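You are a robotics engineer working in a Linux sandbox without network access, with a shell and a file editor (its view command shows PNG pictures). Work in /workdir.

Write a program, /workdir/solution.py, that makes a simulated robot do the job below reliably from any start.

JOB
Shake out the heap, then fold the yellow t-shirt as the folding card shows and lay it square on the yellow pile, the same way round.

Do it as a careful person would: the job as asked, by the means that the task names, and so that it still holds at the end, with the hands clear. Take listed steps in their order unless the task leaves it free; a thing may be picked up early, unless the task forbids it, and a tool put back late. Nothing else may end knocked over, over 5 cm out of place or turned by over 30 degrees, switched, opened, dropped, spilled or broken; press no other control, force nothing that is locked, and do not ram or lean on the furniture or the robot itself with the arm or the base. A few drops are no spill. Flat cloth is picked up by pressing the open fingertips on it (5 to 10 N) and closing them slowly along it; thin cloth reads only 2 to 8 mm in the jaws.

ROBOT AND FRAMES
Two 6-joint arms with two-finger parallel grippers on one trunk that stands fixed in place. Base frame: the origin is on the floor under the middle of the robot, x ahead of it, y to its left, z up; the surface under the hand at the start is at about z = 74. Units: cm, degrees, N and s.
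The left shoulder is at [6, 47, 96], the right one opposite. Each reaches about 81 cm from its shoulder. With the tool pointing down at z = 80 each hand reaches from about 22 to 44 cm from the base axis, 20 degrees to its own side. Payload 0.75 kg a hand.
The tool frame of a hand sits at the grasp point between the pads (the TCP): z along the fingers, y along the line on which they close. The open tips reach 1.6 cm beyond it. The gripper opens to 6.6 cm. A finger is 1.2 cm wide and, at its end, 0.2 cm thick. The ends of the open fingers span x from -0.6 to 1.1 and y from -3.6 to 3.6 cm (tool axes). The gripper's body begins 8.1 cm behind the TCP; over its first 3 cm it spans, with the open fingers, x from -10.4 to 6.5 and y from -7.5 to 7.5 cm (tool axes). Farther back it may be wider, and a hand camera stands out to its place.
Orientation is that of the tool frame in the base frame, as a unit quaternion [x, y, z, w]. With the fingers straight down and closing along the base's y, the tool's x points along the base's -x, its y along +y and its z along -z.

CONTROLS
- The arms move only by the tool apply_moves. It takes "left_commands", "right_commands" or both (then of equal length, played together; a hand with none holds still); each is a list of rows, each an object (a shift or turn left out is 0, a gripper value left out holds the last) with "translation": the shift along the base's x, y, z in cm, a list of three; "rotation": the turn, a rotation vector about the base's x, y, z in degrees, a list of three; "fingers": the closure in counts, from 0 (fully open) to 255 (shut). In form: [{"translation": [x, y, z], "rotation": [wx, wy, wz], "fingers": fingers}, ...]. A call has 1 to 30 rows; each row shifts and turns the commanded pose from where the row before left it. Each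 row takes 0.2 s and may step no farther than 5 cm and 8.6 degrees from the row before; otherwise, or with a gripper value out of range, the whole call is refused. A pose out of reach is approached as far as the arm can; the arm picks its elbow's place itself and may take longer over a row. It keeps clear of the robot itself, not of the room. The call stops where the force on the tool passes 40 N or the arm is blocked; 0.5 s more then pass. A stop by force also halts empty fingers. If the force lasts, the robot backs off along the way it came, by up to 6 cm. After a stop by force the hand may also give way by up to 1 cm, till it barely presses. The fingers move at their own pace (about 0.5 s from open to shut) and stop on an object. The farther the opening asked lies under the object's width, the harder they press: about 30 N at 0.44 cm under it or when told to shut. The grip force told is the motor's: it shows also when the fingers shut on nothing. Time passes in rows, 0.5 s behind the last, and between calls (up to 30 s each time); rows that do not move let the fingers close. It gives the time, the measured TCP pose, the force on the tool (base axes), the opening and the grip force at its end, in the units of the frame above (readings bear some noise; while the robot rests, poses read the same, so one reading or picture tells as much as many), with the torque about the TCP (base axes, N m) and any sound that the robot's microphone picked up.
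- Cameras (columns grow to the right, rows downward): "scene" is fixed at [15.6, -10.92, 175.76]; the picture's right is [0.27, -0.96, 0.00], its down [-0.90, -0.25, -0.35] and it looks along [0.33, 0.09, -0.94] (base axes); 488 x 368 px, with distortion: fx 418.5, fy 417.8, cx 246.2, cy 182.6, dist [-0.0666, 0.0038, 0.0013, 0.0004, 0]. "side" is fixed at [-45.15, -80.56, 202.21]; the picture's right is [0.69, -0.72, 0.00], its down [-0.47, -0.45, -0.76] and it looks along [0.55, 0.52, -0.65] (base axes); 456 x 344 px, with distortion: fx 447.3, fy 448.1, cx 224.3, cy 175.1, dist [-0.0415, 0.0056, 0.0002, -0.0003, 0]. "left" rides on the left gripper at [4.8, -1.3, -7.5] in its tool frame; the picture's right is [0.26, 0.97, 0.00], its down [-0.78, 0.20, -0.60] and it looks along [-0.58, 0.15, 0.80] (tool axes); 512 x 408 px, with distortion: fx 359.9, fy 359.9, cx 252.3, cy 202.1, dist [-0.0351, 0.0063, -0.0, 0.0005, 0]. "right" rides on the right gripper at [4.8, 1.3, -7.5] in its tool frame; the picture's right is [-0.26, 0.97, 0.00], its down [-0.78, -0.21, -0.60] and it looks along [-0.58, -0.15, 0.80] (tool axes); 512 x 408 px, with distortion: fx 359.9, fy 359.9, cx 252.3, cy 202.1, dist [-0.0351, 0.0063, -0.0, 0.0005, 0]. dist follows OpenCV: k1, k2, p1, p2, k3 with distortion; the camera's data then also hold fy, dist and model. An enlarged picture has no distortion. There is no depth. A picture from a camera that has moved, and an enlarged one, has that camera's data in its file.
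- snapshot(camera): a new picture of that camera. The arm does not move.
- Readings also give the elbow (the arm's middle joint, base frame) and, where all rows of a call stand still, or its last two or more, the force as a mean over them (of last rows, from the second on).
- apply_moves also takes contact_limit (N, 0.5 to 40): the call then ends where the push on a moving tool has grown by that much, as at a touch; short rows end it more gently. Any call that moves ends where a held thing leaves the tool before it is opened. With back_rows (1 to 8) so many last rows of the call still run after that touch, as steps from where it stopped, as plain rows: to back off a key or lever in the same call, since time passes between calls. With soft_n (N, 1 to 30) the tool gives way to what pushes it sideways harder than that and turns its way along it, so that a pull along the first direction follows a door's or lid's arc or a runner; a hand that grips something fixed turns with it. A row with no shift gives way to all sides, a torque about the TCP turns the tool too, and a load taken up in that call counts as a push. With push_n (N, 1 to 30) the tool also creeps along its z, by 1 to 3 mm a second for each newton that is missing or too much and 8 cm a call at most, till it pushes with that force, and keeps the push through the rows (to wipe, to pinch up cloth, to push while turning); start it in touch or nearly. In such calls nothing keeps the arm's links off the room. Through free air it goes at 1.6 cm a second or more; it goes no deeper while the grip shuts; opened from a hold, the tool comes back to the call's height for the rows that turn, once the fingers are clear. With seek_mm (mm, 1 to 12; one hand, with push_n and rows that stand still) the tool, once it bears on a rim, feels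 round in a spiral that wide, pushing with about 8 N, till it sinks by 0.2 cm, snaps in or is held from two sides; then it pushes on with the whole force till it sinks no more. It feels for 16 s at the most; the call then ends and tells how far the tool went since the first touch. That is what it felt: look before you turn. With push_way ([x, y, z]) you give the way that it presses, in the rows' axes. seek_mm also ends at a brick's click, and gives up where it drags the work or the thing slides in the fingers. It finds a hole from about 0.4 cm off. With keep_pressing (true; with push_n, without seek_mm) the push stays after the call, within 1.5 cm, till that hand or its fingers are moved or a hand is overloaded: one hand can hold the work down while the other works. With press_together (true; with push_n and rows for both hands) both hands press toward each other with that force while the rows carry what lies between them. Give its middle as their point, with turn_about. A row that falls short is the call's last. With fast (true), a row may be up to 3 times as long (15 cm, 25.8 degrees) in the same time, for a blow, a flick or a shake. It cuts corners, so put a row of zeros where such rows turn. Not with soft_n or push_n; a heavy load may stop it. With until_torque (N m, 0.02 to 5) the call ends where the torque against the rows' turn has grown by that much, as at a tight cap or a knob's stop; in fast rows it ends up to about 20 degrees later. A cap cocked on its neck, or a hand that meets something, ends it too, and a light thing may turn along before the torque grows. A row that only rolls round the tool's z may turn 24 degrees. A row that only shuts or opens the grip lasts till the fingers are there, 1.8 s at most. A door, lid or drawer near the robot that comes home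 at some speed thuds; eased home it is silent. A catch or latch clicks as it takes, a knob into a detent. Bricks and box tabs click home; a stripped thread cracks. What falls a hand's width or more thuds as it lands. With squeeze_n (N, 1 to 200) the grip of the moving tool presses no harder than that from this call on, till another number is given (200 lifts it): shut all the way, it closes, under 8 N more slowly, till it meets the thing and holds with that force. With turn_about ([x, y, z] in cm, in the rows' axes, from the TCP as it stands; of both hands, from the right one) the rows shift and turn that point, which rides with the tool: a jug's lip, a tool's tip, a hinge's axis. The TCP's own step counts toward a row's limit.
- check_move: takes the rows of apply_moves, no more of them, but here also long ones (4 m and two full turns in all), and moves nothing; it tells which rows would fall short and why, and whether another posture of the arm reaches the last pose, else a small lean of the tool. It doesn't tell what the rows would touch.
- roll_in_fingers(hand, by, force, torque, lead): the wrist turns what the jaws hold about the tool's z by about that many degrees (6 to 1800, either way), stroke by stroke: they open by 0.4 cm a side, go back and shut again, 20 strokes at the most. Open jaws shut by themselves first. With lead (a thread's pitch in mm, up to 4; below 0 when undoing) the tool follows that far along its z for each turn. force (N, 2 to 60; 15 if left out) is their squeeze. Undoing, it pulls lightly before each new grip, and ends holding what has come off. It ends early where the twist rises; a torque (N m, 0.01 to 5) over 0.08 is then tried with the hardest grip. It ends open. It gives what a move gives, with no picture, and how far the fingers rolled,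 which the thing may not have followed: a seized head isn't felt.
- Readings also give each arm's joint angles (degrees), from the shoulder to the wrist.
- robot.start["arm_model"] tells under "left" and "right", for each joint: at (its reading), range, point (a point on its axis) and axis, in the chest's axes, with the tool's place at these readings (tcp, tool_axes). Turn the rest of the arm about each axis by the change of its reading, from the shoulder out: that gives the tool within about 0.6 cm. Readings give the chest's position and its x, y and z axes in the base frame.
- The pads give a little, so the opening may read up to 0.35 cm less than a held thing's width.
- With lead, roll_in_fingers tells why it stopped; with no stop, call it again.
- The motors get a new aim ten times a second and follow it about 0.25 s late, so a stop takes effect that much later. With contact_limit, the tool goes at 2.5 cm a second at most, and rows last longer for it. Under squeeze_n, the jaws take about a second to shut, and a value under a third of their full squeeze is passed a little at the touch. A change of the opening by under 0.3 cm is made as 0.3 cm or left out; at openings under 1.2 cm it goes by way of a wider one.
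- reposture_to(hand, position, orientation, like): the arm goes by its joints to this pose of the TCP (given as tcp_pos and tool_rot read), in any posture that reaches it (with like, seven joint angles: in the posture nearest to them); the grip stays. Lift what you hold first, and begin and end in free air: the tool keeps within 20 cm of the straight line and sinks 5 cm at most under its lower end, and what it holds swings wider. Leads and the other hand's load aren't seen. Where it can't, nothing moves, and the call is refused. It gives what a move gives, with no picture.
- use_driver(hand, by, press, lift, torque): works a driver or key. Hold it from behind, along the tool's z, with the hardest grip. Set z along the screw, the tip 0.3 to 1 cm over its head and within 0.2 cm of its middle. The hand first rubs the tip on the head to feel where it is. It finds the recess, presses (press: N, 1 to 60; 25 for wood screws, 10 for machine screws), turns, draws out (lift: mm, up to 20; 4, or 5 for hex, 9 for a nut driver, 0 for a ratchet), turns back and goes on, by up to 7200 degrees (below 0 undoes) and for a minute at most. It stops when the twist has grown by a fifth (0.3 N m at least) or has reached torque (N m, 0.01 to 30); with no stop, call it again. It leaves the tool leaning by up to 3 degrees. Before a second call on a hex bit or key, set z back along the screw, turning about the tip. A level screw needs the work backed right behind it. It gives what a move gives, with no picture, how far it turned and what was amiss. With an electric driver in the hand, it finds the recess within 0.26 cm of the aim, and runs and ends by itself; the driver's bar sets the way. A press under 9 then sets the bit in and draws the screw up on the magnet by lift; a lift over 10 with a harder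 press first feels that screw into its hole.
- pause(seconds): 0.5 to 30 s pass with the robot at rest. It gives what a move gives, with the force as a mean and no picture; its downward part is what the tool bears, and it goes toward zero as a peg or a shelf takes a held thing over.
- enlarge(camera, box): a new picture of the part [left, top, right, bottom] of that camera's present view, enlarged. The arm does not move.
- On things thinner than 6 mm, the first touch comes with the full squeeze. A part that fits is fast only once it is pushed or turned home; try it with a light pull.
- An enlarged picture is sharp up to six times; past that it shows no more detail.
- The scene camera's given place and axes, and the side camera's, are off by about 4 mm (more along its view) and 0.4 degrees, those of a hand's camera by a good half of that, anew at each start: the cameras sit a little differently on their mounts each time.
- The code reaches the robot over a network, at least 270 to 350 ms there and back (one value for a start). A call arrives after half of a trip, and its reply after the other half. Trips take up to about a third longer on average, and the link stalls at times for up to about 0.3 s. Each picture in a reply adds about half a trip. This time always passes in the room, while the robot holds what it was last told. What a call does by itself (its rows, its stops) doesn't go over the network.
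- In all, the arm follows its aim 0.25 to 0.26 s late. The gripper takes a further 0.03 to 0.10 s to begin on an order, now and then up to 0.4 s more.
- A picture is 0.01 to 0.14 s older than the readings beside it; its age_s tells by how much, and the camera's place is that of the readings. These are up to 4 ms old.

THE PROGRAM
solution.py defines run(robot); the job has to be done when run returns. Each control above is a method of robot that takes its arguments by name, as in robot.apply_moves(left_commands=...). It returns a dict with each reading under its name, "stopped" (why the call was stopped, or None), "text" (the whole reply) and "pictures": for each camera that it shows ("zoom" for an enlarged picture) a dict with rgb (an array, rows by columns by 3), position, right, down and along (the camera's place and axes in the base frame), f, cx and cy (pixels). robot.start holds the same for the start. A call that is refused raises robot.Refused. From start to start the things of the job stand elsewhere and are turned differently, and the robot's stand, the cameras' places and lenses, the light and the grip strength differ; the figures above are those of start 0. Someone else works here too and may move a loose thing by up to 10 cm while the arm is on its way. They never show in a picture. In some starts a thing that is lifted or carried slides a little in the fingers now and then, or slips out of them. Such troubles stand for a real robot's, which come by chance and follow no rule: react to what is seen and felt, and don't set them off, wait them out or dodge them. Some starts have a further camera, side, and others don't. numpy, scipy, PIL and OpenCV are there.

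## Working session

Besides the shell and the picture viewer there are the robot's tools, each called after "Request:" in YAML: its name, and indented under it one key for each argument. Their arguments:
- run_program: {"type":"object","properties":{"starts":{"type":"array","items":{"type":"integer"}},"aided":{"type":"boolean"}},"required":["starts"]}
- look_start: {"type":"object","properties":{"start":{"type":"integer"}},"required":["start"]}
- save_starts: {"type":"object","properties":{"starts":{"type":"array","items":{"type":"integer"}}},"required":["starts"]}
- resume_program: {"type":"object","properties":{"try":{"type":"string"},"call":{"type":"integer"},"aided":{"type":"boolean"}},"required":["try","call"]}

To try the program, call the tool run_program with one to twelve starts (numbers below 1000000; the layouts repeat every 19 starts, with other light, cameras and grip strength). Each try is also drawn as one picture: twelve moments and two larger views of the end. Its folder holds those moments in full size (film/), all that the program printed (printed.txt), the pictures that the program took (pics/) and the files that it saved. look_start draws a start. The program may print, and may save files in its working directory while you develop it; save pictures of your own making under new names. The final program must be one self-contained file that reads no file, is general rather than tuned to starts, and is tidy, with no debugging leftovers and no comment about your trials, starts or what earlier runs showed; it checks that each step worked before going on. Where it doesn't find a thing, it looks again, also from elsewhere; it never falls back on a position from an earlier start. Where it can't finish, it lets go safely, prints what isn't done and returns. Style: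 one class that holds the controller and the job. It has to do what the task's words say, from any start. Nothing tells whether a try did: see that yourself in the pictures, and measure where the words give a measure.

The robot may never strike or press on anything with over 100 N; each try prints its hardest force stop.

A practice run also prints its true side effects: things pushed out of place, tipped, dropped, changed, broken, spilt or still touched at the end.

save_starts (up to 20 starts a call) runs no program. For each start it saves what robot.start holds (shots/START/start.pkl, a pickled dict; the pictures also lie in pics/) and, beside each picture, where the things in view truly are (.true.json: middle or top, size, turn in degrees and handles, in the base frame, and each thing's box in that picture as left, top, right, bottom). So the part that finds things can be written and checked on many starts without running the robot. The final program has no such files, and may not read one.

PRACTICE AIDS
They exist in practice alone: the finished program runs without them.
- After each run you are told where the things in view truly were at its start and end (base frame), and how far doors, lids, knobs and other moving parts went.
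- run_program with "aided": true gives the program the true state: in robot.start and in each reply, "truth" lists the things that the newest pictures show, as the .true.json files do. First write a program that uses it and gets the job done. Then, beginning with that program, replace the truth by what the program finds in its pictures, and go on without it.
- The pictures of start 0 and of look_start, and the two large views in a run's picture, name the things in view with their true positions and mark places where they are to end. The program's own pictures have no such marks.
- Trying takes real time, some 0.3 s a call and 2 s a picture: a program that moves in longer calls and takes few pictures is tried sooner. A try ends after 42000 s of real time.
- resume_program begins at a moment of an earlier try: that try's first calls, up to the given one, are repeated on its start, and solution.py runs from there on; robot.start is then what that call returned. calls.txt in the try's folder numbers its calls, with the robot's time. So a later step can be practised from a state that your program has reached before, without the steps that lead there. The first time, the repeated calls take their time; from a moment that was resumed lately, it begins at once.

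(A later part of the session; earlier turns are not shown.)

```bash
cd /workdir && sed -n 1,470p src/b_job.py
```

```text
class ShirtFolder:
    """The controller and the job."""

    def __init__(self, robot):
        self.robot, self.state = robot, robot.start
        self.scene = robot.start['pictures']['scene']
        self.errors = np.zeros(len(ERROR_SIZES))
        self.aim, self.sent, self.held = {}, {}, set()
        self.view = self.shirt = self.rim = self.free = self.edge = self.right_limit = None
        self.frame = self.pile = self.side_shift = None
        self.pile_top, self.print_spot, self.pile_was = PILE_TOP, PRINT_SPOT, []
        for hand in HANDS:
            self.resync(hand)

    # ------------------------------------------------------------ moving

    def call(self, control, **arguments):
        reply = getattr(self.robot, control)(**arguments)
        if 'left_tcp_pos' in reply:
            self.state = reply
        return reply

    def reading(self, hand):
        rotation = Rotation.from_quat(self.state[hand + '_tool_rot'])
        direction = rotation.apply(UP)
        tip, lean = self.state[hand + '_tcp_pos'] + FINGERTIP * direction, lean_of(direction)
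        twist = bearing((swing(lean).inv() * rotation).apply([-1, 0, 0]))
        return np.r_[tip, lean, outward(hand, tip) + wrap(twist - outward(hand, tip))]

    def width(self, hand):
        return self.state[hand + '_gripper_width']

    def error(self, hand, pose):
        """What a pose that the motors read lacks, to be the pose that the scene camera sees."""
        direction = swing(pose[3:5]).apply(-UP)
        shift, turn = error_terms(hand, pose[:3], direction, self.scene['position'])
        turned = Rotation.from_rotvec(turn @ self.errors).apply(direction)
        return np.r_[shift @ self.errors, 0, lean_of(turned) - pose[3:5], 0]

    def where(self, hand):
        return self.reading(hand) + self.error(hand, self.reading(hand))

    def for_motors(self, hand, pose):
        return within_reach(hand, pose - self.error(hand, within_reach(hand, pose)))

    def resync(self, hand):
        self.sent[hand], self.aim[hand] = self.reading(hand), self.where(hand)

    def lag(self, hand):
        """How far the soft arm trails its command."""
        return np.r_[np.clip(self.sent[hand] - self.reading(hand), -2.2, 2.2)[:3], 0, 0, 0]

    def gap(self):
        return norm((self.where('left') - self.where('right'))[:3])

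    def raised(self, hands, height):
        return {hand: self.aim[hand] + height * RISE for hand in hands}

    def carrying(self, hand, point, lean=(0, 0), twist=None):
        """A pose at point, twisted as asked or as now, as far as that is easy on the wrist."""
        twist = self.aim[hand][5] if twist is None else twist
        return np.r_[point, lean, np.clip(twist, outward(hand, point) - 150, outward(hand, point) + 150)]

    def rows(self, leg, hands, speed):
        """Rows for one leg: it may name poses for hands, an opening and a least number of rows."""
        routes = {hand: np.vstack([self.aim[hand], leg.get(hand, self.aim[hand])]) for hand in hands}
        count = max(len(route) + int(norm(np.diff(route * (3, 3, 3, 1, 1, 1), axis=0)).sum() / 6)
                    for route in routes.values())
        paths = {hand: np.array([self.sent[hand]] + [self.for_motors(hand, pose) if hand in leg else self.sent[hand]
                                                     for pose in resampled(route, np.linspace(0, 1, count)[1:])])
                 for hand, route in routes.items()}
        steps = np.diff(list(paths.values()), axis=1)
        turns = (norm(steps[..., 3:5]) + abs(steps[..., 5])) / (21 if speed > PLAIN_SPEED else 7.5)
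        effort = np.r_[0, np.cumsum(np.maximum(norm(steps[..., :3]) / speed, turns).max(0) + 1e-6)]
        marks = np.linspace(0, effort[-1], 1 + max(int(np.ceil(effort[-1])), leg.get('rows', 1)))
        rows = {}
        for hand in hands:
            poses = resampled(paths[hand], marks, effort)
            turned = Rotation.concatenate([orientation(pose) for pose in poses])
            shifts = np.diff(poses[:, :3] - FINGERTIP * turned.apply(UP), axis=0)
            rotations = (turned[1:] * turned[:-1].inv()).as_rotvec(degrees=True)
            rows[hand] = [{'translation': shift.tolist(), 'rotation': rotation.tolist()}
                          for shift, rotation in zip(shifts, rotations)]
            if 'opening' in leg:
                opening = leg['opening'][hand] if isinstance(leg['opening'], dict) else leg['opening']
                rows[hand][0]['fingers'] = round(255 * (1 - opening / FULL_OPENING))
            self.aim[hand], self.sent[hand] = routes[hand][-1], poses[-1]
        return rows

    def move(self, *legs, speed=PLAIN_SPEED, leeway=4.5, **options):
        """Play legs one after another; speed is in cm a row. Raises if stopped or if a grip is lost."""
        hands = [hand for hand in HANDS if any(hand in leg for leg in legs)]
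        parts = [self.rows(leg, hands, leg.get('speed', speed)) for leg in legs]
        rows = {hand + '_commands': [row for part in parts for row in part[hand]] for hand in hands}
        if max(leg.get('speed', speed) for leg in legs) > PLAIN_SPEED:
            options['fast'] = True
        for first in range(0, len(rows[hands[0] + '_commands']), 30):
            self.call('apply_moves', **{name: some[first:first + 30] for name, some in rows.items()}, **options)
            if self.state['stopped']:
                break
        astray = [hand for hand in hands if norm((self.sent[hand] - self.reading(hand))[:3]) > leeway]
        for hand in hands if self.state['stopped'] else astray:
            self.resync(hand)
        emptied = {hand for hand in self.held if self.width(hand) < 0.02}
        self.held -= emptied
        expect(not emptied, 'the shirt slipped from the fingers')
        expect(not self.state['stopped'], f"a move was stopped ({self.state['stopped']})")
        expect(not astray, 'a hand did not get where it was sent')

    def follow(self, stages, **options):
        """Take both hands through a list of poses for the two."""
        self.move({hand: [poses[hand] for poses in stages] for hand in HANDS}, **options)

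    def park(self, *hands):
        hands = hands or HANDS
        self.move({hand: self.aim[hand] + max(88 - self.aim[hand][2], 0) * RISE for hand in hands},
                  {hand: np.r_[PARKED[hand], 0, 0, outward(hand, PARKED[hand])] for hand in hands}, speed=12, leeway=15)
        for hand in hands:
            if norm(self.lag(hand)) > 1.3:
                self.resync(hand)

    def press(self, force, down, *legs):
        """Press the fingertips down from the given poses, and keep them pressed through the legs."""
        self.move(down, {'rows': 4}, *legs, push_n=force, push_way=[0, 0, -1], squeeze_n=60)
        for hand in down:
            self.sent[hand][2] = self.aim[hand][2] = self.reading(hand)[2] - 0.6

    def let_go(self, *hands):
        """Open the hands, draw them back along their fingers and take them out of the view."""
        self.held -= set(hands)
        back = {hand: self.aim[hand] + np.r_[swing(self.aim[hand][3:5]).apply(5.5 * UP), 0, 0, 0] for hand in hands}
        for _ in range(2):
            with suppress(RuntimeError):
                self.move({'opening': 3.2, 'rows': 2}, back, {hand: pose + 4 * RISE for hand, pose in back.items()}, speed=3)
                break
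        self.park(*hands)

    def smooth_and_let_go(self, *hands):
        """Open the fingers along the table, which undoes their pinch, and take the hands away."""
        self.held -= set(hands)
        self.press(3, {hand: self.aim[hand] + self.lag(hand) - 0.5 * RISE for hand in hands}, {'opening': 4.5})
        self.let_go(*hands)

    def shake(self, *hands):
        down, up = self.raised(hands, -12), self.raised(hands, 0)
        self.move(down, {}, up, {}, down, {}, up, {}, speed=14)

    # ------------------------------------------------------------ looking

    def snapshot(self, camera):
        return self.call('snapshot', camera=camera)['pictures'][camera]

    def look(self, *others):
        """Find the pile, the shirt, and the part of the shirt's rim that shows against the table.

        Other pictures fill in what the scene camera does not show.
        """
        self.scene = self.snapshot('scene')
        pictures = [self.scene, *others]
        if self.side_shift is not None:
            side = self.snapshot('side')
            pictures.append({**side, 'position': side['position'] + self.side_shift})
        self.view = view = merged(*map(top_view, pictures))
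        if 'left' not in self.held and self.print_spot is not None:
            piles = (find_folded(top_view(picture, self.pile_top), self.print_spot, self.pile) for picture in pictures)
            self.pile = next((pile for pile in piles if pile is not None), self.pile)
        cloth, cover = cloth_in(view), self.pile_cover(0.8)
        fingers = bool(self.held) & (view.green < 0.6 * ndimage.maximum_filter(view.green, 5 * PIXELS))
        hidden = grow(shrink(~cloth & (fingers | ~view.wood), 0.4), 1.2) | grow(cover, 0.6)
        self.shirt = grow(largest(shrink(cloth & ~cover, 0.6)), 1.0) & cloth & ~cover
        self.rim = GRID[border(self.shirt) & ~hidden]

    def pile_cover(self, margin):
        """What the pile, with a margin round it, hides of the table."""
        camera, cover = np.array(self.scene['position']), np.zeros(GRID_SHAPE, bool)
        for z in (TABLE, self.pile_top) if self.pile is not None else ():
            spots = camera[:2] + (GRID - camera[:2]) * (camera[2] - z) / (camera[2] - TABLE)
            cover |= (abs(local(spots, self.pile)) < FOLDED_HALF + margin).all(-1)
        return cover

    def shirt_shows(self):
        return self.shirt.sum() > 100 * PIXELS ** 2

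    def find_shirt(self):
        """Look until the shirt and the pile show; the last time also with the cameras of the free hands."""
        for hands in ((), (), sorted(set(HANDS) - self.held)):
            self.look(*(picture for hand in hands for picture in self.pictures_from(hand)))
            if self.pile is not None and self.shirt_shows():
                return
        raise RuntimeError(f"the {'yellow pile' if self.pile is None else 'shirt'} is not to be seen")

    def pictures_from(self, hand):
        """Pictures of the table on a hand's own side, taken with its camera."""
        pictures = []
        for y in np.sign(SHOULDER[hand][1]) * np.array([12, 26, 40]):
            self.move({hand: np.r_[26, y, 104, 0, 0, 0], 'opening': FULL_OPENING}, {}, speed=10)
            picture, pose = dict(self.snapshot(hand)), self.reading(hand)
            error = self.error(hand, pose)
            turn = orientation(pose + error) * orientation(pose).inv()
            picture['position'] = pose[:3] + error[:3] + turn.apply(picture['position'] - pose[:3])
            pictures.append({**picture, **{axis: turn.apply(picture[axis]) for axis in ('right', 'down', 'along')}})
        self.park(hand)
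        return pictures

    def survey(self):
        """Find the pile and the free part of the table, and learn where the hands truly are."""
        self.park()
        self.find_shirt()
        self.edge, turn = find_front_edge(self.view)
        expect(abs(turn) < 28, 'the table does not lie in reach of both hands')
        self.find_free_table()
        self.calibrate()
        if not sample(self.view.seen, [(self.edge + 8, self.right_limit - 4), (50, self.right_limit - 4)]).all():
            self.bring_in_side_camera()
            self.find_shirt()
            self.find_free_table()

    def bring_in_side_camera(self):
        """Use the side camera, if there is one, lined up with the scene camera by the print on the pile."""
        if 'side' in self.robot.start['pictures']:
            pile = find_folded(top_view(self.snapshot('side'), PILE_TOP), PRINT_SPOT, self.pile)
            self.side_shift = at((0, 0) if pile is None else place(PRINT_SPOT, self.pile) - place(PRINT_SPOT, pile), 0)

    def obstacles(self):
        return GRID[grow(shrink(~self.free, 1.0), 1.0) & (GRID[..., 0] > self.edge + 4)]

    def find_free_table(self):
        """Note what part of the table is free, and where that ends on the right."""
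        self.free = self.view.wood | self.view.yellow | self.view.purple
        x, y = self.obstacles().T
        self.right_limit = y[(x < 54) & (y < min(-10, GRID[self.shirt][:, 1].min() - 2))].max(initial=-65)

    def far_limit(self, right, left):
        """Where the free table ends, ahead of the robot, between two values of y."""
        x, y = self.obstacles().T
        return x[(x > 52) & (y > right) & (y < left)].min(initial=90)

    def pile_side(self):
        return self.pile[1] - half_spans(self.pile)[1] - 0.7

    def showing_poses(self, hand):
        """Varied poses in which the scene camera sees the fingertips from the side, over the table."""
        random, camera = np.random.default_rng(0), np.array(self.scene['position'])
        side = 1 if hand == 'left' else -1
        low, high = np.array([33, -15, 88]), np.array([min(52, self.far_limit(-20, 30) - 12), 32, 92])
        backdrop = shrink(ndimage.binary_fill_holes(self.free) & (GRID[..., 0] > self.edge), 3)
        for _ in range(6000):
            tip = random.uniform(low, high) * (1, side, 1)
            lean = random.uniform(15, 55) * heading(random.uniform(0, 360))
            pose = np.r_[tip, lean, outward(hand, tip) + random.uniform(-50, 50)]
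            sight = orientation(pose).inv().apply(unit(camera - tip))
            if (abs(sight[1]) > 0.7 and -0.6 < sight[0] < 0.2 and arm_can(hand, tip, lean[None])[0]
                    and sample(backdrop, camera + (tip - camera) * (camera[2] - TABLE) / (camera[2] - tip[2])) > 0.5):
                yield pose

    def calibrate(self):
        """Fit the arms' errors to where the scene camera sees the fingertips."""
        terms, measured = [], []
        for hand in HANDS:
            wanted = len(measured) + 2 * 11
            for pose in islice(self.showing_poses(hand), 25):
                self.move({hand: pose, 'opening': 0}, {}, speed=10)
                tip, rotation = self.reading(hand)[:3], orientation(self.reading(hand))
                pixels = project(self.scene, tip + 6 * np.array([(1, 0, 0), (-1, 0, 0), (0, 1, 0), (0, -1, 0)]))
                box = np.clip([pixels.min(0), pixels.max(0)], 0, self.scene['rgb'].shape[1::-1]).astype(int)
                picture = self.call('enlarge', camera='scene', box=box.ravel().tolist())['pictures']['zoom']
                seen = find_fingertips(picture, tip, rotation)
                if seen is not None:
                    terms.extend(error_terms(hand, tip, rotation.apply(UP), self.scene['position'])[0])
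                    measured.extend(seen - tip[:2])
                if len(measured) == wanted:
                    break
            self.park(hand)
        if measured:
            self.errors = fit_errors(terms, measured)
        for hand in HANDS:
            self.aim[hand] = self.sent[hand] + self.error(hand, self.sent[hand])

    # ------------------------------------------------------------ gripping cloth

    def grip(self, hand, cost, pose, opening, sweep=(0, 0)):
        return SimpleNamespace(cost=cost, pose=pose, bulk=bulk(hand, pose), opening=opening, sweep=np.r_[sweep, 0, 0, 0, 0])

    def corner_grips(self, hand, corner, deeper=0.0, opening=3.5):
        """Pinches near a corner, with both fingertips level on the cloth."""
        depth, leans = depth_in(self.shirt) - deeper, np.arange(-10, 47, 2.0)
        spots = GRID[(norm(GRID - corner) < 5.5 + 2 * deeper) & (depth >= 1.2) & (GRID[..., 0] > self.edge + 1.2)][::2]
        error = self.error(hand, within_reach(hand, np.r_[corner, TABLE, 0, 0, 0]))[:3]
        for turn in np.arange(-96, 101, 8.0):
            twist = outward(hand, corner) + turn
            jaw = heading(twist + 90) * opening / 2
            fit = spots[np.minimum(sample(depth, spots + jaw), sample(depth, spots - jaw)) >= 0.6]
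            tips = np.column_stack([fit, np.full(len(fit), TABLE)])
            cost = norm(fit - corner)[:, None] + 0.02 * abs(leans) + 0.003 * abs(turn)
            cost[~arm_can(hand, tips[:, None] - error, leans[:, None] * heading(twist), 58.2)] = np.inf
            if np.isfinite(cost).any():
                spot, lean = np.unravel_index(cost.argmin(), cost.shape)
                pose = np.r_[tips[spot], leans[lean] * heading(twist), twist]
                if off_deck(pose) > 1:
                    yield self.grip(hand, cost.min(), pose, opening)

    def edge_grips(self, hand, spot, outer, opening, tilt, leeway=(-30, 30), most_turn=115, sweeps=True):
        """Pinches in which one finger stays on a spot, while the other comes from the bearing outer.

        That one is lower by tilt, runs along the table and sweeps the cloth's edge up against the first.
        """
        tip, leans = at(spot, TABLE), np.arange(-26, 47, 2.0)
        true_tip = tip - self.error(hand, within_reach(hand, np.r_[tip, 0, 0, 0]))[:3]
        for turn in np.arange(-most_turn, most_turn + 1, 3.0):
            twist = outward(hand, spot) + turn
            askew = wrap(twist + 90 - outer, 180)
            way = heading(outer + askew)
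            vectors = leans[:, None] * heading(twist) - tilt * way
            cost = (leans / 30) ** 2 + 0.001 * abs(turn) + (askew / 25) ** 2
            possible = np.flatnonzero(arm_can(hand, true_tip, vectors, 58.2) & (leeway[0] <= askew <= leeway[1])
                                      & arm_can(hand, true_tip + at(way * opening / 2, 0), vectors, 58.4))
            for index in possible[cost[possible].argsort()][::3]:
                pose = np.r_[tip, vectors[index], twist]
                if min(off_deck(pose), off_deck(pose + np.r_[way * opening / 2, 0, 0, 0, 0])) > 1:
                    yield self.grip(hand, cost[index], pose, opening, way * sweeps)

    def nearest_grips(self, hand, corner, deeper=0.0):
        """Pinches at a corner, or else as near to it as the hand can get."""
        rim = GRID[border(self.shirt)][::15]
        for point in [corner, *rim[norm(rim - corner).argsort()]]:
            grips = list(self.corner_grips(hand, point, deeper))
            if self.choose({hand: grips}):
                return grips
        return []

    def choose(self, options):
        """The best of the hands' grips that keep the arms apart, or None."""
        holding = [bulk(hand, self.aim[hand]) for hand in self.held]
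        for some in sorted(product(*options.values()), key=lambda some: sum(grip.cost for grip in some)):
            grips = dict(zip(options, some))
            landing = (bulk(hand, grip.pose + z * RISE) for hand, grip in grips.items() for z in (0, 4, 8))
            if ((len(some) < 2 or clearance(some[0].bulk, some[1].bulk) > 0.5)
                    and all(clearance(arm, other) > 2.4 for other in holding for arm in landing)):
                return grips
        return None

    def pinch(self, grips, force, thickness):
        """Press the open fingertips on the cloth and close them along it."""
        def above(height):
            return {hand: grip.pose + grip.opening / 2 * grip.sweep + height * RISE for hand, grip in grips.items()}

        def stroke(share):
            return {'opening': {hand: max(grip.opening * (1 - share), 1.3) * (share < 1) for hand, grip in grips.items()},
                    **{hand: down[hand] - (min(share + 0.2, 1) * grip.opening / 2 + 0.08 * force) * grip.sweep
                       - 0.11 * share * grip.opening * RISE for hand, grip in grips.items()}}

        self.move({**above(12), 'opening': {hand: grip.opening for hand, grip in grips.items()}, 'speed': 12}, {},
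                  {**above(1.8 + thickness), 'speed': 3.5})
        down = {hand: self.aim[hand] + self.lag(hand) - (1.2 + 0.7 * thickness) * RISE for hand in grips}
        sweeping = any(grip.sweep.any() for grip in grips.values())
        strokes = [{'rows': 3}, *map(stroke, (0.2, 0.45, 0.7, 1))] if sweeping else []
        self.press(force, down, *strokes, {'opening': 0})

    def take(self, options, force=7, thickness=0.3, least=(0.1, 0.1, 0.1)):
        """Pinch the cloth; a hand that catches too little smooths it and reaches further in.

        least gives, for each try, the width that the fingers have to read.
        """
        held_before = set(self.held)
        for deeper, width in zip((0, 0.4, 0.8), least):
            grips = self.choose({hand: some for hand, some in options(deeper).items() if hand not in self.held})
            expect(grips, 'a part of the shirt is out of reach')
            self.pinch(grips, force, thickness)
            self.held |= {hand for hand in grips if width < self.width(hand) < 2.2}
            missed = [hand for hand in grips if hand not in self.held]
            if not missed:
                return
            self.move({hand: self.aim[hand] + grips[hand].opening / 2 * grips[hand].sweep + 0.6 * RISE for hand in missed}, speed=1.5)
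            self.smooth_and_let_go(*missed)
            if self.held == held_before:
                self.find_shirt()
        raise RuntimeError('the fingers did not catch the cloth')

    def take_corner(self, hand, find):
        """Take the corner that a function finds in the shirt's outline."""
        self.take(lambda deeper: {hand: self.nearest_grips(hand, find(self.shirt), deeper)}, force=6)

    # ------------------------------------------------------------ shaking out

    def shake_out(self):
        """Spread the shirt out by one of its sides; if it was held by other corners, the right hand goes on to the next."""
        self.take_side()
        self.spread_out()
        for _ in range(2):
            if self.far_side_spots() is None:
                self.take_corner('right', far_left_corner)
                self.spread_out()
        self.let_go('left')
        self.find_shirt()
        expect(self.far_side_spots() is not None, 'the shirt did not come to lie open')

    def take_side(self):
        """Go from corner to corner until the left hand holds a corner of the hem, and the right one the sleeve above it."""
        self.take_loose_corner()
        for _ in range(3):
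            self.hang_and_trail(65)
            self.take_corner('left', trailing_corner)
            self.hang_and_drape()
            if hem_lies_free(self.edge + 23, self.shirt):
                self.put_down('left')
                self.take_corner('left', far_left_corner)
                self.hang_and_drape()
            elsewhere = norm(GRID - self.aim['right'][:2] - (3, 0)) > 13
            self.put_down('right')
            sleeve = find_sleeve(self.shirt, elsewhere)
            self.take_corner('right', partial(free_corner, elsewhere, self.edge + 15.5))
            if not sleeve or sleeve.side > 0:
                return
            self.put_down('left')
        raise RuntimeError('the hands did not get hold of a side of the shirt')

    def put_down(self, hand):
        """Let go of a corner, clear of the table's edge."""
        self.move({hand: self.carrying(hand, at(self.aim[hand][:2] + (2 if hand == 'right' else 5, 0), TABLE + 2))})
        self.let_go(hand)
        self.find_shirt()

    def take_loose_corner(self):
        """Take a corner of the heap with the right hand; the left one fetches it if it is too far for that."""
        self.find_shirt()
        corner = loose_corner(self.shirt)
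        left, right = (min((norm(grip.pose[:2] - corner) for grip in self.nearest_grips(hand, corner)), default=99)
                       for hand in HANDS)
        if right <= max(left, 3.3):
            self.take_corner('right', loose_corner)
            return
        self.take_corner('left', loose_corner)
        self.lay_aside()
        self.find_shirt()
        self.take_corner('right', lambda shirt: furthest(GRID[shirt], (0, 1)))

    def lay_aside(self):
        """Lay what is held on the free part of the table, with the held part to the left, and let go."""
        hands, x = sorted(self.held), max(38, self.edge + 12)
        places = {'left': -6, 'right': -24} if len(hands) == 2 else {hands[0]: -14}

        def over(z, onward=0):
            return {hand: self.carrying(hand, (x, places[hand] + onward, z)) for hand in hands}

        self.move({**self.raised(hands, 8), 'speed': 4}, over(115, 19), over(115), over(94),
                  {**over(TABLE + 2, min(self.pile_side() - 5, 3) - max(places.values())), 'speed': 4}, speed=7)
        self.let_go(*hands)

    def hang_and_trail(self, length):
        """Shake the shirt by one corner, then trail it over the table so that its lowest corner lies free.

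        length is how far it hangs down at most; if it turns out to be much shorter, it is trailed once more.
        """
        x, first = max(40, self.edge + 14), min(self.pile_side() - 4, 10)
        last = max(first - length + 15, self.right_limit + 3)
        self.move({**self.raised(['right'], 8), 'speed': 4}, {'right': self.carrying('right', (41, -15, TABLE + length + 3))},
                  speed=10)
        self.shake('right')
        self.move({'right': self.carrying('right', (x, first, TABLE + length - 7)), 'speed': 7}, {},
                  {'right': self.carrying('right', (x, first, TABLE + length - 14))},
                  {'right': self.carrying('right', (x, last, TABLE + length - first + last))})
        self.find_shirt()
        corner = trailing_corner(self.shirt)
        if norm(corner - SHOULDER['left'][:2]) > 68 and length > 45:
            self.hang_and_trail(max(length - max(first - 6 - corner[1], 8), 38))

    def hang_and_drape(self):
        """Shake the shirt by two opposite corners and drape it so that a third lies free."""
```

```bash
cd /workdir && sed -n 470,940p src/b_job.py
```

```text
        """Shake the shirt by two opposite corners and drape it so that a third lies free."""
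        gap = np.clip(self.gap() + 6, 30, 49.5)
        y = min(self.pile_side() - 3, max(8, self.right_limit + 55))

        def both(x, z, slack=0):
            return {'left': self.carrying('left', (x, y, z)), 'right': self.carrying('right', (x, y - gap + slack, z))}

        start = min(max(62, self.edge + 36), self.far_limit(y - gap + 10, y + 5) - 4)
        self.move({**self.raised(['left'], 6), 'speed': 3}, both(44, 100), both(46, 124), speed=8)
        self.shake(*HANDS)
        last = both(self.edge + 5.5, TABLE + 3, 2)
        last['left'] = self.carrying('left', last['left'][:3], twist=last['left'][5] - 110)
        self.move(both(start, 109), both(self.edge + 6, 90), {**last, 'speed': 5})
        self.find_shirt()

    def stretched(self, left, right, gap):
        """Poses at two points, with the right one shifted along y so that they are gap apart."""
        left, right = within_reach('left', np.r_[left, 0, 0, 0])[:3], np.array(right, float)
        right[1] = left[1] - np.sqrt(max(gap ** 2 - (right - left)[0] ** 2 - (right - left)[2] ** 2, 400))
        return {'left': self.carrying('left', left), 'right': self.carrying('right', right)}

    def choose_frame(self):
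        """Decide where the flat shirt is to lie: between the things on the table, with its collar to the right.

        Returns the y along which the left hand carries the hem, and the x up to which the table is free there.
        """
        hem = max(min(self.right_limit + 53, self.pile_side() - 4, 12), self.right_limit + 49.5, min(self.pile_side() - 6, 6))
        far = self.far_limit(hem - 16, hem + 2)
        middle = np.clip(far - 22, 35.5, max(38.5, 32 + 0.6 * hem))
        self.frame = np.array([max(self.edge + 12.3, middle), hem + HEM_CORNER[1], -90.0])
        return hem - 2, far

    def spread_out(self):
        """Shake the shirt by two corners and unroll it on the table toward the robot. The left hand keeps its hold."""
        (y, far), way = self.choose_frame(), heading(175)
        ends = place([(-12.5, -33), (-22, 0)], self.frame)

        def stage(rest, lift=0, back=0):
            hanging = np.maximum(rest + (ends - ends[1]) @ way, 0)[:, None]
            left, right = np.hstack([ends - way * (hanging + 6 * min(rest / 22, 1) - back), TABLE + 1.7 + hanging + lift])
            left[0] = min(left[0], 61, far - 3)
            return self.stretched(left, right + max(ROBOT_FRONT + 1.5 - right[0], 0) * np.array([1, 0, 1.5]), 32)

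        self.move({**self.raised(HANDS, 5), 'speed': 3}, stage(49, 13, 24), speed=7)
        self.shake(*HANDS)
        self.move(stage(49, 5), {'rows': 2}, speed=4)
        self.follow([stage(rest) for rest in np.linspace(49, 0, 25)], speed=4)
        self.let_go('right')
        self.find_shirt()

    # ------------------------------------------------------------ measuring the shirt in its frame

    def own_cloth(self):
        return local(GRID[self.shirt], self.frame)

    def far_corners(self):
        """The far corner of the hem and the tip of the far sleeve."""
        own = self.own_cloth()
        return furthest(own[own[:, 1] < max(-15, own[:, 1].min() + 1)], (1, -1)), furthest(own, (1, 0.1))

    def side_at(self, side, low, high):
        """Where the cloth ends on one side of the middle line, between two places along it."""
        own = self.own_cloth()
        return side * np.median([(side * own[abs(own[:, 1] - v) < 0.3, 0]).max(initial=0)
                                 for v in np.linspace(low, high, 9)])

    def middle_at(self, low, high):
        return (self.side_at(1, low, high) + self.side_at(-1, low, high)) / 2

    def end_at(self, end, u):
        """Where the cloth ends toward its collar (1) or its hem (-1), so far beside the middle line."""
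        own = self.own_cloth()
        return end * (end * own[abs(own[:, 0] - u) < 0.5, 1]).max(initial=0)

    def ends(self):
        places = np.linspace(-7, 7, 15)
        return np.median([self.end_at(-1, u) for u in places]), np.percentile([self.end_at(1, u) for u in places], 85)

    def side_line(self, side):
        """How far from the middle line a folded side runs at the hem and at the sleeve, and how ragged it is."""
        u, v = local(self.rim, self.frame).T
        beside = (side * u > 6) & (v > -31) & (v < 6)
        expect(np.ptp(np.r_[v[beside], -12]) > 10, 'a side of the shirt is not to be seen')
        slope, at_sleeve = siegelslopes(side * u[beside], v[beside])
        ragged = np.percentile(abs(side * u[beside] - at_sleeve - slope * v[beside]), 95)
        return np.array([at_sleeve - 33 * slope, at_sleeve]), ragged

    # ------------------------------------------------------------ folding

    def print_shows(self):
        return (self.view.purple & shrink(self.shirt, 2)).sum() > 0.6 * PIXELS ** 2

    def lay_face_down(self):
        """Turn the shirt over until it lies flat and face down. Its near side folds in as it comes down."""
        face_up, was_flat = self.print_shows(), True
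        for _ in range(4 + face_up):
            self.turn_over()
            face_up, flat = not face_up or self.print_shows(), self.fit_frame(-6)
            if flat and not face_up and self.near_side_is_in():
                return
            expect(flat or was_flat, 'the shirt stays rumpled')
            was_flat = flat
        raise RuntimeError('the shirt did not come to lie flat')

    def far_side_spots(self):
        """Points of the rim beside the far corner of the hem and on the far shoulder; None if the shirt does not lie open."""
        (corner, tip), own = self.far_corners(), local(GRID[border(self.shirt)], self.frame)
        ring = own[abs(norm(own - corner) - 1.6) < 0.2]
        sleeve = self.rim[norm(local(self.rim, self.frame) - tip) < 19]
        if not len(ring) or len(sleeve) < 50 or self.shirt.sum() < 750 * PIXELS ** 2:
            return None
        frame, misfit = register(sleeve, traced(OUTLINE), np.r_[place(tip - SLEEVE_TIP, self.frame), self.frame[2]])
        shoulder = self.rim[norm(self.rim - place(MID_SHOULDER, frame)).argmin()]
        hem = place(furthest(ring, (-1, -1)), self.frame)
        fits = norm(tip - SLEEVE_TIP) < 14 and abs(frame[2] - self.frame[2]) < 24 and np.median(misfit) < 0.75
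        return np.array([hem, shoulder]) if fits and 33 < norm(hem - shoulder) < 50 else None

    def far_side_grips(self, deeper):
        spots = self.far_side_spots()
        expect(spots is not None, 'the shirt does not lie open')
        along = unit(spots[0] - spots[1])
        ways = unit(normals(self.shirt, spots) + (along, -along))
        return {hand: self.edge_grips(hand, spot - (inside + deeper) * way, bearing(way), inside + 1.55 + deeper, 5)
                for hand, spot, way, inside in zip(HANDS, spots, ways, (2.4, 2.0))}

    def turn_over(self):
        """Lift the far side by its hem and its shoulder, shake the shirt and trail it, taut, toward the robot.

        The side by which it is held, with its sleeve, is folded in at the end.
        """
        self.take(self.far_side_grips)
        (y, far), gap = self.choose_frame(), np.clip(41.6, self.gap() - 0.3, self.gap() + (4 if self.gap() > 34 else 2))
        y -= max(41.6 - gap, 0)
        side, lengths = self.frame[0] + HEM_CORNER[0] + 2.3, HEM_CORNER[0] + np.array([15.2, 11.7])
        spare = np.clip(min(67, far - 2) - side, 0, 7)

        def stage(share, over=0):
            heights = lengths + share * (3.5 - lengths)
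            x = side + spare * (1 - share) - trailing(lengths, heights) + (0, 1.2 * min(over, 9))
            return self.stretched(*np.column_stack([x, (y, y), TABLE + 1.7 + heights + over]), gap)

        self.move({**self.raised(HANDS, 5), 'speed': 3}, self.stretched((50, y, 129), (50, 0, 125.5), gap), speed=7)
        self.shake(*HANDS)
        self.move(stage(0, 13), {'rows': 2}, speed=6)
        self.follow([stage(0, 9)] + [stage(share) for share in np.linspace(0, 1, 16) ** 1.6], speed=4)
        self.find_shirt()
        self.fit_frame(2)
        inward = np.clip((-3.1, -6.8) - local([self.aim[hand] for hand in HANDS], self.frame)[:, 0], -2.5, 14)
        ends = self.stretched(*(at(self.aim[hand][:2] + (x, 0), TABLE + 1.7) for hand, x in zip(HANDS, inward)), gap)
        self.move({hand: arc(self.aim[hand], ends[hand], 1.8) for hand in HANDS}, speed=3)
        self.note('down')
        self.smooth_and_let_go(*HANDS)
        self.find_shirt()

    def fit_frame(self, beyond):
        """Fit the frame to the outline beyond a line along the shirt. Returns whether that is a flat shirt's."""
        frame = self.frame
        for _ in range(2):
            u, v = local(self.rim, frame).T
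            expect((u > beyond).sum() > 100, 'the shirt does not lie open')
            frame, _ = register(self.rim[(u > beyond) & ((u < 15) | (v < -10))], traced(OUTLINE), frame)
        own = local(self.rim, frame)
        misfit = cKDTree(traced(OUTLINE)).query(own[own[:, 0] > beyond])[0]
        corners = sample(depth_in(self.shirt), place([HEM_CORNER, SLEEVE_TIP], frame))
        self.misfit = np.r_[np.percentile(misfit, [50, 80, 92, 100]), corners], frame
        if np.median(misfit) > 0.8 or abs(frame[2] - self.frame[2]) > 10:
            return False
        self.frame = frame
        return np.percentile(misfit, 92) < 1.45 and corners.min() > -2.2

    def near_side_is_in(self):
        line, ragged = self.side_line(-1)
        return (abs(line - FOLDED_HALF[0]) < (2.3, 1.7)).all() and ragged < 1.5

    def far_corner_grips(self, deeper):
        """Pinches that close across the shirt, at the far corner of the hem and at the tip of the far sleeve."""
        corner, tip = self.far_corners()
        side = self.side_at(1, corner[1] + 1, corner[1] + 2)
        spot = side - 2.4 - deeper, self.end_at(-1, side - 1.5) + 1.8 + deeper / 2
        grips = {hand: [grip for grip in self.corner_grips(hand, place(point, self.frame), deeper / 2)
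                        if abs(wrap(grip.pose[5] - self.frame[2], 180)) < 36] for hand, point in zip(HANDS, (corner, tip))}
        if not deeper:
            grips['left'] = list(self.edge_grips('left', place(spot, self.frame), self.frame[2] + 90, 3.9, 4)) or grips['left']
        return grips

    def folded_over(self, hand, line, slack, z, lean):
        """A hand's pose mirrored in a line along the shirt, and leaning further as the cloth turns over."""
        pose, across = self.aim[hand], axes(self.frame[2])[0]
        u, v = local(self.where(hand), self.frame)
        return self.carrying(hand, at(place((2 * line - u + slack, v), self.frame), TABLE + z),
                             pose[3:5] + (lean - 2 * pose[3:5] @ across) * across,
                             pose[5] - 2 * wrap(pose[5] - self.frame[2], 180))

    def fold_far_side(self):
        """Fold the far side and its sleeve in; the hands stop short and go the rest by what the camera sees."""
        lines = np.clip(2 * FOLDED_HALF[0] - self.side_line(-1)[0], 8.5, 12)
        self.take(self.far_corner_grips)
        self.move({'left': arc(self.aim['left'], self.folded_over('left', lines[0], 1.8, 2.5, 25), 4),
                   'right': arc(self.aim['right'], self.folded_over('right', lines[1], 3.5, 4.5, 41), 7)}, speed=3)
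        self.find_shirt()
        further = np.clip((2.2, 2.7) * (self.side_line(1)[0] - lines), -1, (4.5, 7))[:, None] * axes(self.frame[2])[0]
        self.move({hand: self.aim[hand] - np.r_[shift, 0, 0, 0, 0] for hand, shift in zip(HANDS, further)}, speed=2)
        self.let_go(*HANDS)
        self.find_shirt()
        line, ragged = self.side_line(1)
        expect(abs(line - lines).max() < 2 and ragged < 1.5, 'the far side did not fold along its line')

    def hem_grips(self, deeper):
        """Pinches that sweep up all layers of the hem, as near to the strip's two sides as the hands can get."""
        grips = dict.fromkeys(HANDS, [])
        for (hand, side), inset in product(zip(HANDS, (1, -1)), (2.1, 3.2, 4.3, 5.4)):
            u = self.side_at(side, -33, -28) - inset * side
            spot = place((u, self.end_at(-1, u) + 3.1 + deeper), self.frame)
            grips[hand] = grips[hand] or list(self.edge_grips(hand, spot, self.frame[2] + 180, 5 + deeper, 7, (-20, 60)))
        return grips

    def fold_hem(self):
        """Draw the strip by its hem to where both hands reach its collar, and fold the hem up to that."""
        self.take(self.hem_grips, force=8, thickness=0.8, least=(0.265, 0.2, 0.14))
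        middle, hem_middle = self.middle_at(-2, 7), self.middle_at(-33, -28)
        shoulders = (self.end_at(1, middle - 8.6) + self.end_at(1, middle + 8.6)) / 2
        places = {hand: local(self.aim[hand], self.frame)[0] - hem_middle + middle for hand in HANDS}
        height = self.draw_strip(*place([(hem_middle, -33), (middle, shoulders)], self.frame))

        def carried(hand, short, z, turned):
            point, twist = place((places[hand], shoulders - self.SHORT - short), self.frame), self.aim[hand][5]
            return self.carrying(hand, at(point, TABLE + z), (0, -10) if hand == 'left' else (5, 30),
                                 twist - 2 * turned * wrap(twist + 90 - self.frame[2], 180))

        path = resampled([(20, min(height, 19), 0.4), (14, 17, 0.5), (8, 13, 0.7), (3, 8, 0.9), (0, 4, 1)], np.linspace(0, 1, 9))
        self.follow([kept_apart({hand: carried(hand, *stage) for hand in HANDS}) for stage in path], speed=3)
        self.move({hand: self.aim[hand] + self.lag(hand) * (1, 1, 0, 0, 0, 0) for hand in HANDS})
        self.let_go(*HANDS)
        self.find_shirt()
        fold, collar = self.ends()
        width = self.side_at(1, fold + 3, collar - 4) - self.side_at(-1, fold + 3, collar - 4)
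        expect(abs(width - 20.6) < 1.9 and abs(collar - fold - 24.9) < 1.7, 'the hem did not fold to the right size')

    def draw_strip(self, hem, collar):
        """Raise the hem and carry it along until the collar end has slid into reach. Returns the hem's height."""
        goal, own = np.array([max(39.3, self.edge + 11.6), -11.5]), local(self.rim, self.frame)
        out = goal[0] - hem[0] + 0.7 * (goal - (hem + collar) / 2)[0]
        x, y = self.aim['right'][:2] + (out, 0) - SHOULDER['right'][:2]
        along = min(np.sqrt(74.5 ** 2 - x ** 2) - y, goal[1] - collar[1] - 3)
        height = np.clip(14 + (goal[1] - collar[1] - along - 3) / 0.85, 14, 23)
        self.follow([{hand: self.aim[hand] + np.r_[share * np.array([out, along, height]), 0, 0, 0] for hand in HANDS}
                     for share in ((0.5, 0.2, 0.4), (1, 1, 1))], speed=3)
        self.find_shirt()
        self.frame = self.frame + np.r_[goal - collar, 0]
        for _ in range(2):
            u, v = local(self.rim, self.frame).T
            self.frame, misfit = register(self.rim[(v > -2) & (abs(u) < 17)], own[own[:, 1] > -6], self.frame, 20)
        expect(np.median(misfit) < 0.8, 'the shirt did not slide along as a whole')
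        return height

    # ------------------------------------------------------------ stacking

    def pusher(self, way, length, turn, overhang):
        """The hand and the poses that push the pile by a side, or None.

        overhang is how far the fingers' face may lean over the pile.
        """
        side = round(wrap(way - self.pile[2]) / 90) % 2
        lever = -130 * np.radians(turn) / length
        if abs(lever) > FOLDED_HALF[side] - 4.5:
            return None
        spots = []
        for share, gap in ((0, 3.6), (0, 0.6), (0.33, 0.6), (0.67, 0.6), (1, 0.6), (1, 3)):
            middle, now = after_push(self.pile, way, share * length, share * turn)[:2], way + share * turn
            spots.append(np.r_[middle - (FOLDED_HALF[1 - side] + gap) * heading(now) + lever * heading(now + 90), now])
        if spots[0][0] < ROBOT_FRONT + 3 or heading(way)[0] < -0.7 and spots[0][0] + 4 > self.far_limit(spots[0][1] - 5, spots[0][1] + 5):
            return None
        for tilt in range(-12, overhang + 1, 4):
            for hand, (facing, lean) in product(HANDS, ((180, tilt), (0, 30 - tilt))):
                turns = [wrap(now + facing - outward(hand, (x, y))) for x, y, now in spots]
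                poses = [np.r_[x, y, TABLE + 1.1, lean * heading(now + facing), outward(hand, (x, y)) + turned]
                         for (x, y, now), turned in zip(spots, turns)]
                if max(np.abs(turns)) < 160 and all(arm_can(hand, pose[:3], pose[None, 3:5], 58.0)[0] and off_deck(pose) > 0.5
                                                    for pose in poses):
                    return hand, poses
        return None

    def slide_pile(self, shortfall, enough, overhang=24, keep_left_of=-np.inf):
        """Push the pile until the shortfall of its frame is small enough. Returns whether it is."""
        for _ in range(6):
            if shortfall(self.pile) <= enough:
                return True
            options = []
            for push in product(self.pile[2] + np.arange(0, 360, 90), np.arange(2, 26, 1.5), np.arange(-36, 37, 4)):
                end = after_push(self.pile, *push)
                low = end[:2] - half_spans(end)
                if (end[0] > self.edge + 9 and low[0] > 24.6 and low[1] > keep_left_of
                        and shortfall(end) < shortfall(self.pile) - 0.5):
                    options.append((shortfall(end) + 0.04 * push[1] + 0.06 * abs(push[2]), push))
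            plans = ((push, self.pusher(*push, overhang)) for _, push in sorted(options))
            push, plan = next((item for item in plans if item[1]), (None, None))
            if plan is None:
                break
            hand, poses = plan
            self.pile_was.append(self.pile)
            self.move({hand: poses[0] + 14 * RISE, 'opening': FULL_OPENING, 'speed': 10}, {}, {hand: poses[0] + RISE})
            sag = self.lag(hand) * RISE
            self.move({hand: poses[0] + sag}, {hand: [pose + sag for pose in poses[1:-1]], 'speed': 1.3},
                      {hand: poses[-1] + sag})
            self.park(hand)
            self.pile = after_push(self.pile, *push)
            self.look()
        return shortfall(self.pile) <= enough

    def make_room(self):
        """Push the pile aside if it lies where the hem is to be folded."""
        self.slide_pile(lambda pile: max(13.5 - pile[1] + half_spans(pile)[1], 0), 1.5)

    def fetch_pile(self):
        """Push the pile to where the right hand, too, can lay its corner of the shirt on it."""
        def beyond(pile):
            return max(norm(place((-9.2, 6.7), pile) - SHOULDER['right'][:2]) - 72.5, 0)

        self.slide_pile(lambda pile: beyond(pile) + 0.1 * max(abs(wrap(pile[2] - 8)) - 11, 0), 1.2,
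                        keep_left_of=GRID[self.shirt][:, 1].max() + 0.7)
        expect(beyond(self.pile) < 3.5, 'the pile is out of reach of the right hand')

    def collar_grips(self, deeper):
        """Pinches that sweep up all layers of the packet at the two corners beside the collar."""
        collar, grips = self.ends()[1], {}
        for hand, side, outer, tilt in zip(HANDS, (-1, 1), (-38, 45), np.array([14, 9]) + 6 * deeper):
            u = self.side_at(side, collar - 9, collar - 3) - 3.25 * side
            sweep = partial(self.edge_grips, hand, place((u, collar - self.BITE - deeper), self.frame), self.frame[2] + outer, 6.4)
            grips[hand] = list(sweep(tilt, (-12, 12), 66)) or sweep(tilt / 2, (-24, 24), 80)
        return grips

    def take_collar_end(self):
        """Take the packet by its collar end. Returns what it is like."""
        self.take(self.collar_grips, force=10, thickness=2, least=(0.55, 0.55, 0.55))
        fold, collar = self.ends()
        near, far = (self.side_at(side, collar - 9, collar - 3) for side in (-1, 1))
        frame = np.r_[place((self.middle_at(fold + 3, collar - 6), fold), self.frame), self.frame[2]]
        held = {hand: np.r_[self.where(hand)[:3], self.aim[hand][3:]] for hand in HANDS}
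        return SimpleNamespace(frame=frame, grips=held, length=collar - fold, half_width=(far - near) / 2,
                               hang=np.mean([local(grip, frame)[1] for grip in held.values()]))

    WIDER, LAND, ONWARD, SHORT, BITE = -0.8, 0.0, 0.0, 3.5, 7.0

    def holding(self, packet, frame, v, z, hung, pitch=0.0):
        """The hands' poses over a frame that lies on the packet's fold and faces as its collar first did.

        As the packet comes to hang, they draw its top edge straight; with pitch they tip that edge over.
        """
        poses, across, turned = {}, axes(frame[2])[0], frame[2] - packet.frame[2]
        for (hand, grip), inward in zip(packet.grips.items(), (1, -1)):
            lean = grip[3:5] @ axes(packet.frame[2]).T @ axes(frame[2])
            ridge = heading(grip[5] + turned) * np.sign(inward * heading(grip[5] + turned) @ across)
            slant = abs(wrap(grip[5] + 90 - packet.frame[2], 180)) + lean @ ridge
            lying = np.r_[place((local(grip, packet.frame)[0], v), frame), z, lean, grip[5] + turned]
            tip = place((-inward * (packet.half_width + self.WIDER), v), frame)
            twist = max(frame[2] + 90 + inward * pitch, outward(hand, tip) - 165)
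            poses[hand] = lying + hung * (np.r_[tip, z, inward * slant * across, twist] - lying)
        return kept_apart(poses)

    def levelled(self, poses):
        """Poses that make up for the arms' sag, but not for the pull of the cloth between the hands."""
        return {hand: pose + self.lag(hand) * (1, 0, 1, 0, 0, 0) for hand, pose in poses.items()}

    def stack(self):
        """Lift the packet by its collar end, swing it round, and lay it down backward on the pile."""
        packet = self.take_collar_end()
        hang, first = packet.hang, packet.frame
        last = np.r_[place((-0.6, self.LAND - packet.length / 2), self.pile), first[2] + wrap(self.pile[2] + 270 - first[2]) - 90]
        high, lifted = PILE_TOP + hang + 4, np.r_[place((0, hang / 2), first), first[2]]
        rising = [(hang - 1, TABLE + 6, 0), (0.7 * hang, TABLE + 0.75 * hang, 0.15), (hang / 2, TABLE + hang + 2, 0.3),
                  (hang / 2, high, 0.3)]
        self.print_spot, self.pile_top = None, PILE_TOP + 2.5
        self.follow([self.holding(packet, first, *stage) for stage in rising]
                    + [self.holding(packet, lifted + share * (last - lifted), 0, high, 0.3 + 0.7 * share)
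                       for share in np.linspace(0.1, 1, 10)], speed=3.5)
        self.note('hang')
        path = resampled([(0, hang + 1.5), (0.5, hang - 0.5), (0.5 * hang, 0.75 * hang), (0.8 * hang, 0.45 * hang),
                          (hang + self.ONWARD, 4)], np.linspace(0, 1, 9))
        laying = [self.holding(packet, last, -v, PILE_TOP + z, 1, pitch) for (v, z), pitch in zip(path, np.linspace(0, 50, 9))]
        self.follow([self.levelled(self.holding(packet, last, 0, high + 1, 1)), self.holding(packet, last, 0, high - 1.5, 1)],
                    speed=2)
        for stages in (laying[:1], laying[1:5], laying[5:]):
            self.follow([self.levelled(poses) for poses in stages], speed=3)
        self.note('laid')
        self.let_go(*HANDS)
        self.check_stack()

    def check_stack(self):
        """All of the shirt's print has to show where the pile's did, and no cloth beside the pile."""
        self.look()
        beside = cloth_in(self.view) & (norm(GRID - self.pile[:2]) < 24) & ~self.pile_cover(2.2)
        expect(not shrink(beside, 0.4).any() and not self.shirt_shows(), 'the shirt does not lie square on the pile')
        own = local(GRID[largest(top_view(self.scene, self.pile_top).purple & (norm(GRID - self.pile[:2]) < 15))], self.pile)
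        expect(len(own) > 19 * PIXELS ** 2 and (abs(own.mean(0) - PRINT_SPOT) < (3.1, 2.3)).all(),
               'the shirt does not lie smooth and face up on the pile')
        self.print_spot = own.mean(0)

    def clear_pile(self):
        """Take the shirt off the pile, by a part that hangs over or else by its middle."""
        def on_top(deeper):
            spot = at(place((0, 10 * deeper - 2), self.pile), PILE_TOP)
            return {'left': [self.grip('left', 0, within_reach('left', np.r_[spot, 0, 0, outward('left', spot)]), 4.5)]}

        self.look()
        if self.shirt_shows():
            self.take_corner('left', lambda shirt: GRID.reshape(-1, 2)[depth_in(shirt).argmax()])
        else:
            self.take(on_top, thickness=2.5)
        self.move(self.raised(['left'], 22), speed=4)
        self.lay_aside()
        self.print_spot, self.pile_top = PRINT_SPOT, PILE_TOP
        self.look()

    def note(self, tag):
        pass

    def return_pile(self):
        """Push the pile back the way it came."""
        places = self.pile_was[::-1]
        for goal in places:
            if pile_distance(places[-1], self.pile) > 3.6:
                self.slide_pile(partial(pile_distance, goal), 2.2 if goal is places[-1] else 3.5, 0)
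        self.pile_was = places[-1:]

    # ------------------------------------------------------------ the job

    def attempt(self):
        if self.print_spot is None:
            self.clear_pile()
        if self.pile_was and self.pile[1] < self.pile_was[0][1]:
            self.return_pile()
        self.shake_out()
        self.make_room()
        self.lay_face_down()
        self.fold_far_side()
        self.fold_hem()
        self.fetch_pile()
        self.stack()

    def succeeds(self, step):
        """Run a step. If it goes wrong, say why, take the free hands away and lay down whatever is held."""
        troubles = RuntimeError, ValueError, IndexError, self.robot.Refused
        try:
            step()
            return True
        except troubles as trouble:
            print(f'A step went wrong: {trouble}.')
        remedies = [partial(self.let_go, hand) for hand in HANDS[::-1] if hand not in self.held]
        if self.held:
            remedies.append(self.lay_aside)
        for remedy in remedies + [partial(self.let_go, hand) for hand in HANDS]:
            with suppress(*troubles):
                remedy()
        return False

    def run(self):
        """Do the job. Where a step goes wrong, the shirt is shaken out and folded anew."""
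        ready = any(self.succeeds(self.survey) for _ in range(2))
        stacked = ready and any(self.succeeds(self.attempt) for _ in range(MOST_ATTEMPTS) if self.state['time_s'] < PATIENCE)
        any(self.succeeds(self.return_pile) for _ in range(2))
        if not stacked:
            print('Not done: the shirt does not lie neatly folded on its pile.')
        if self.pile_was and pile_distance(self.pile_was[0], self.pile) > 5:
            print('Not done: the pile is not back in its place.')


def run(robot):
    ShirtFolder(robot).run()
```

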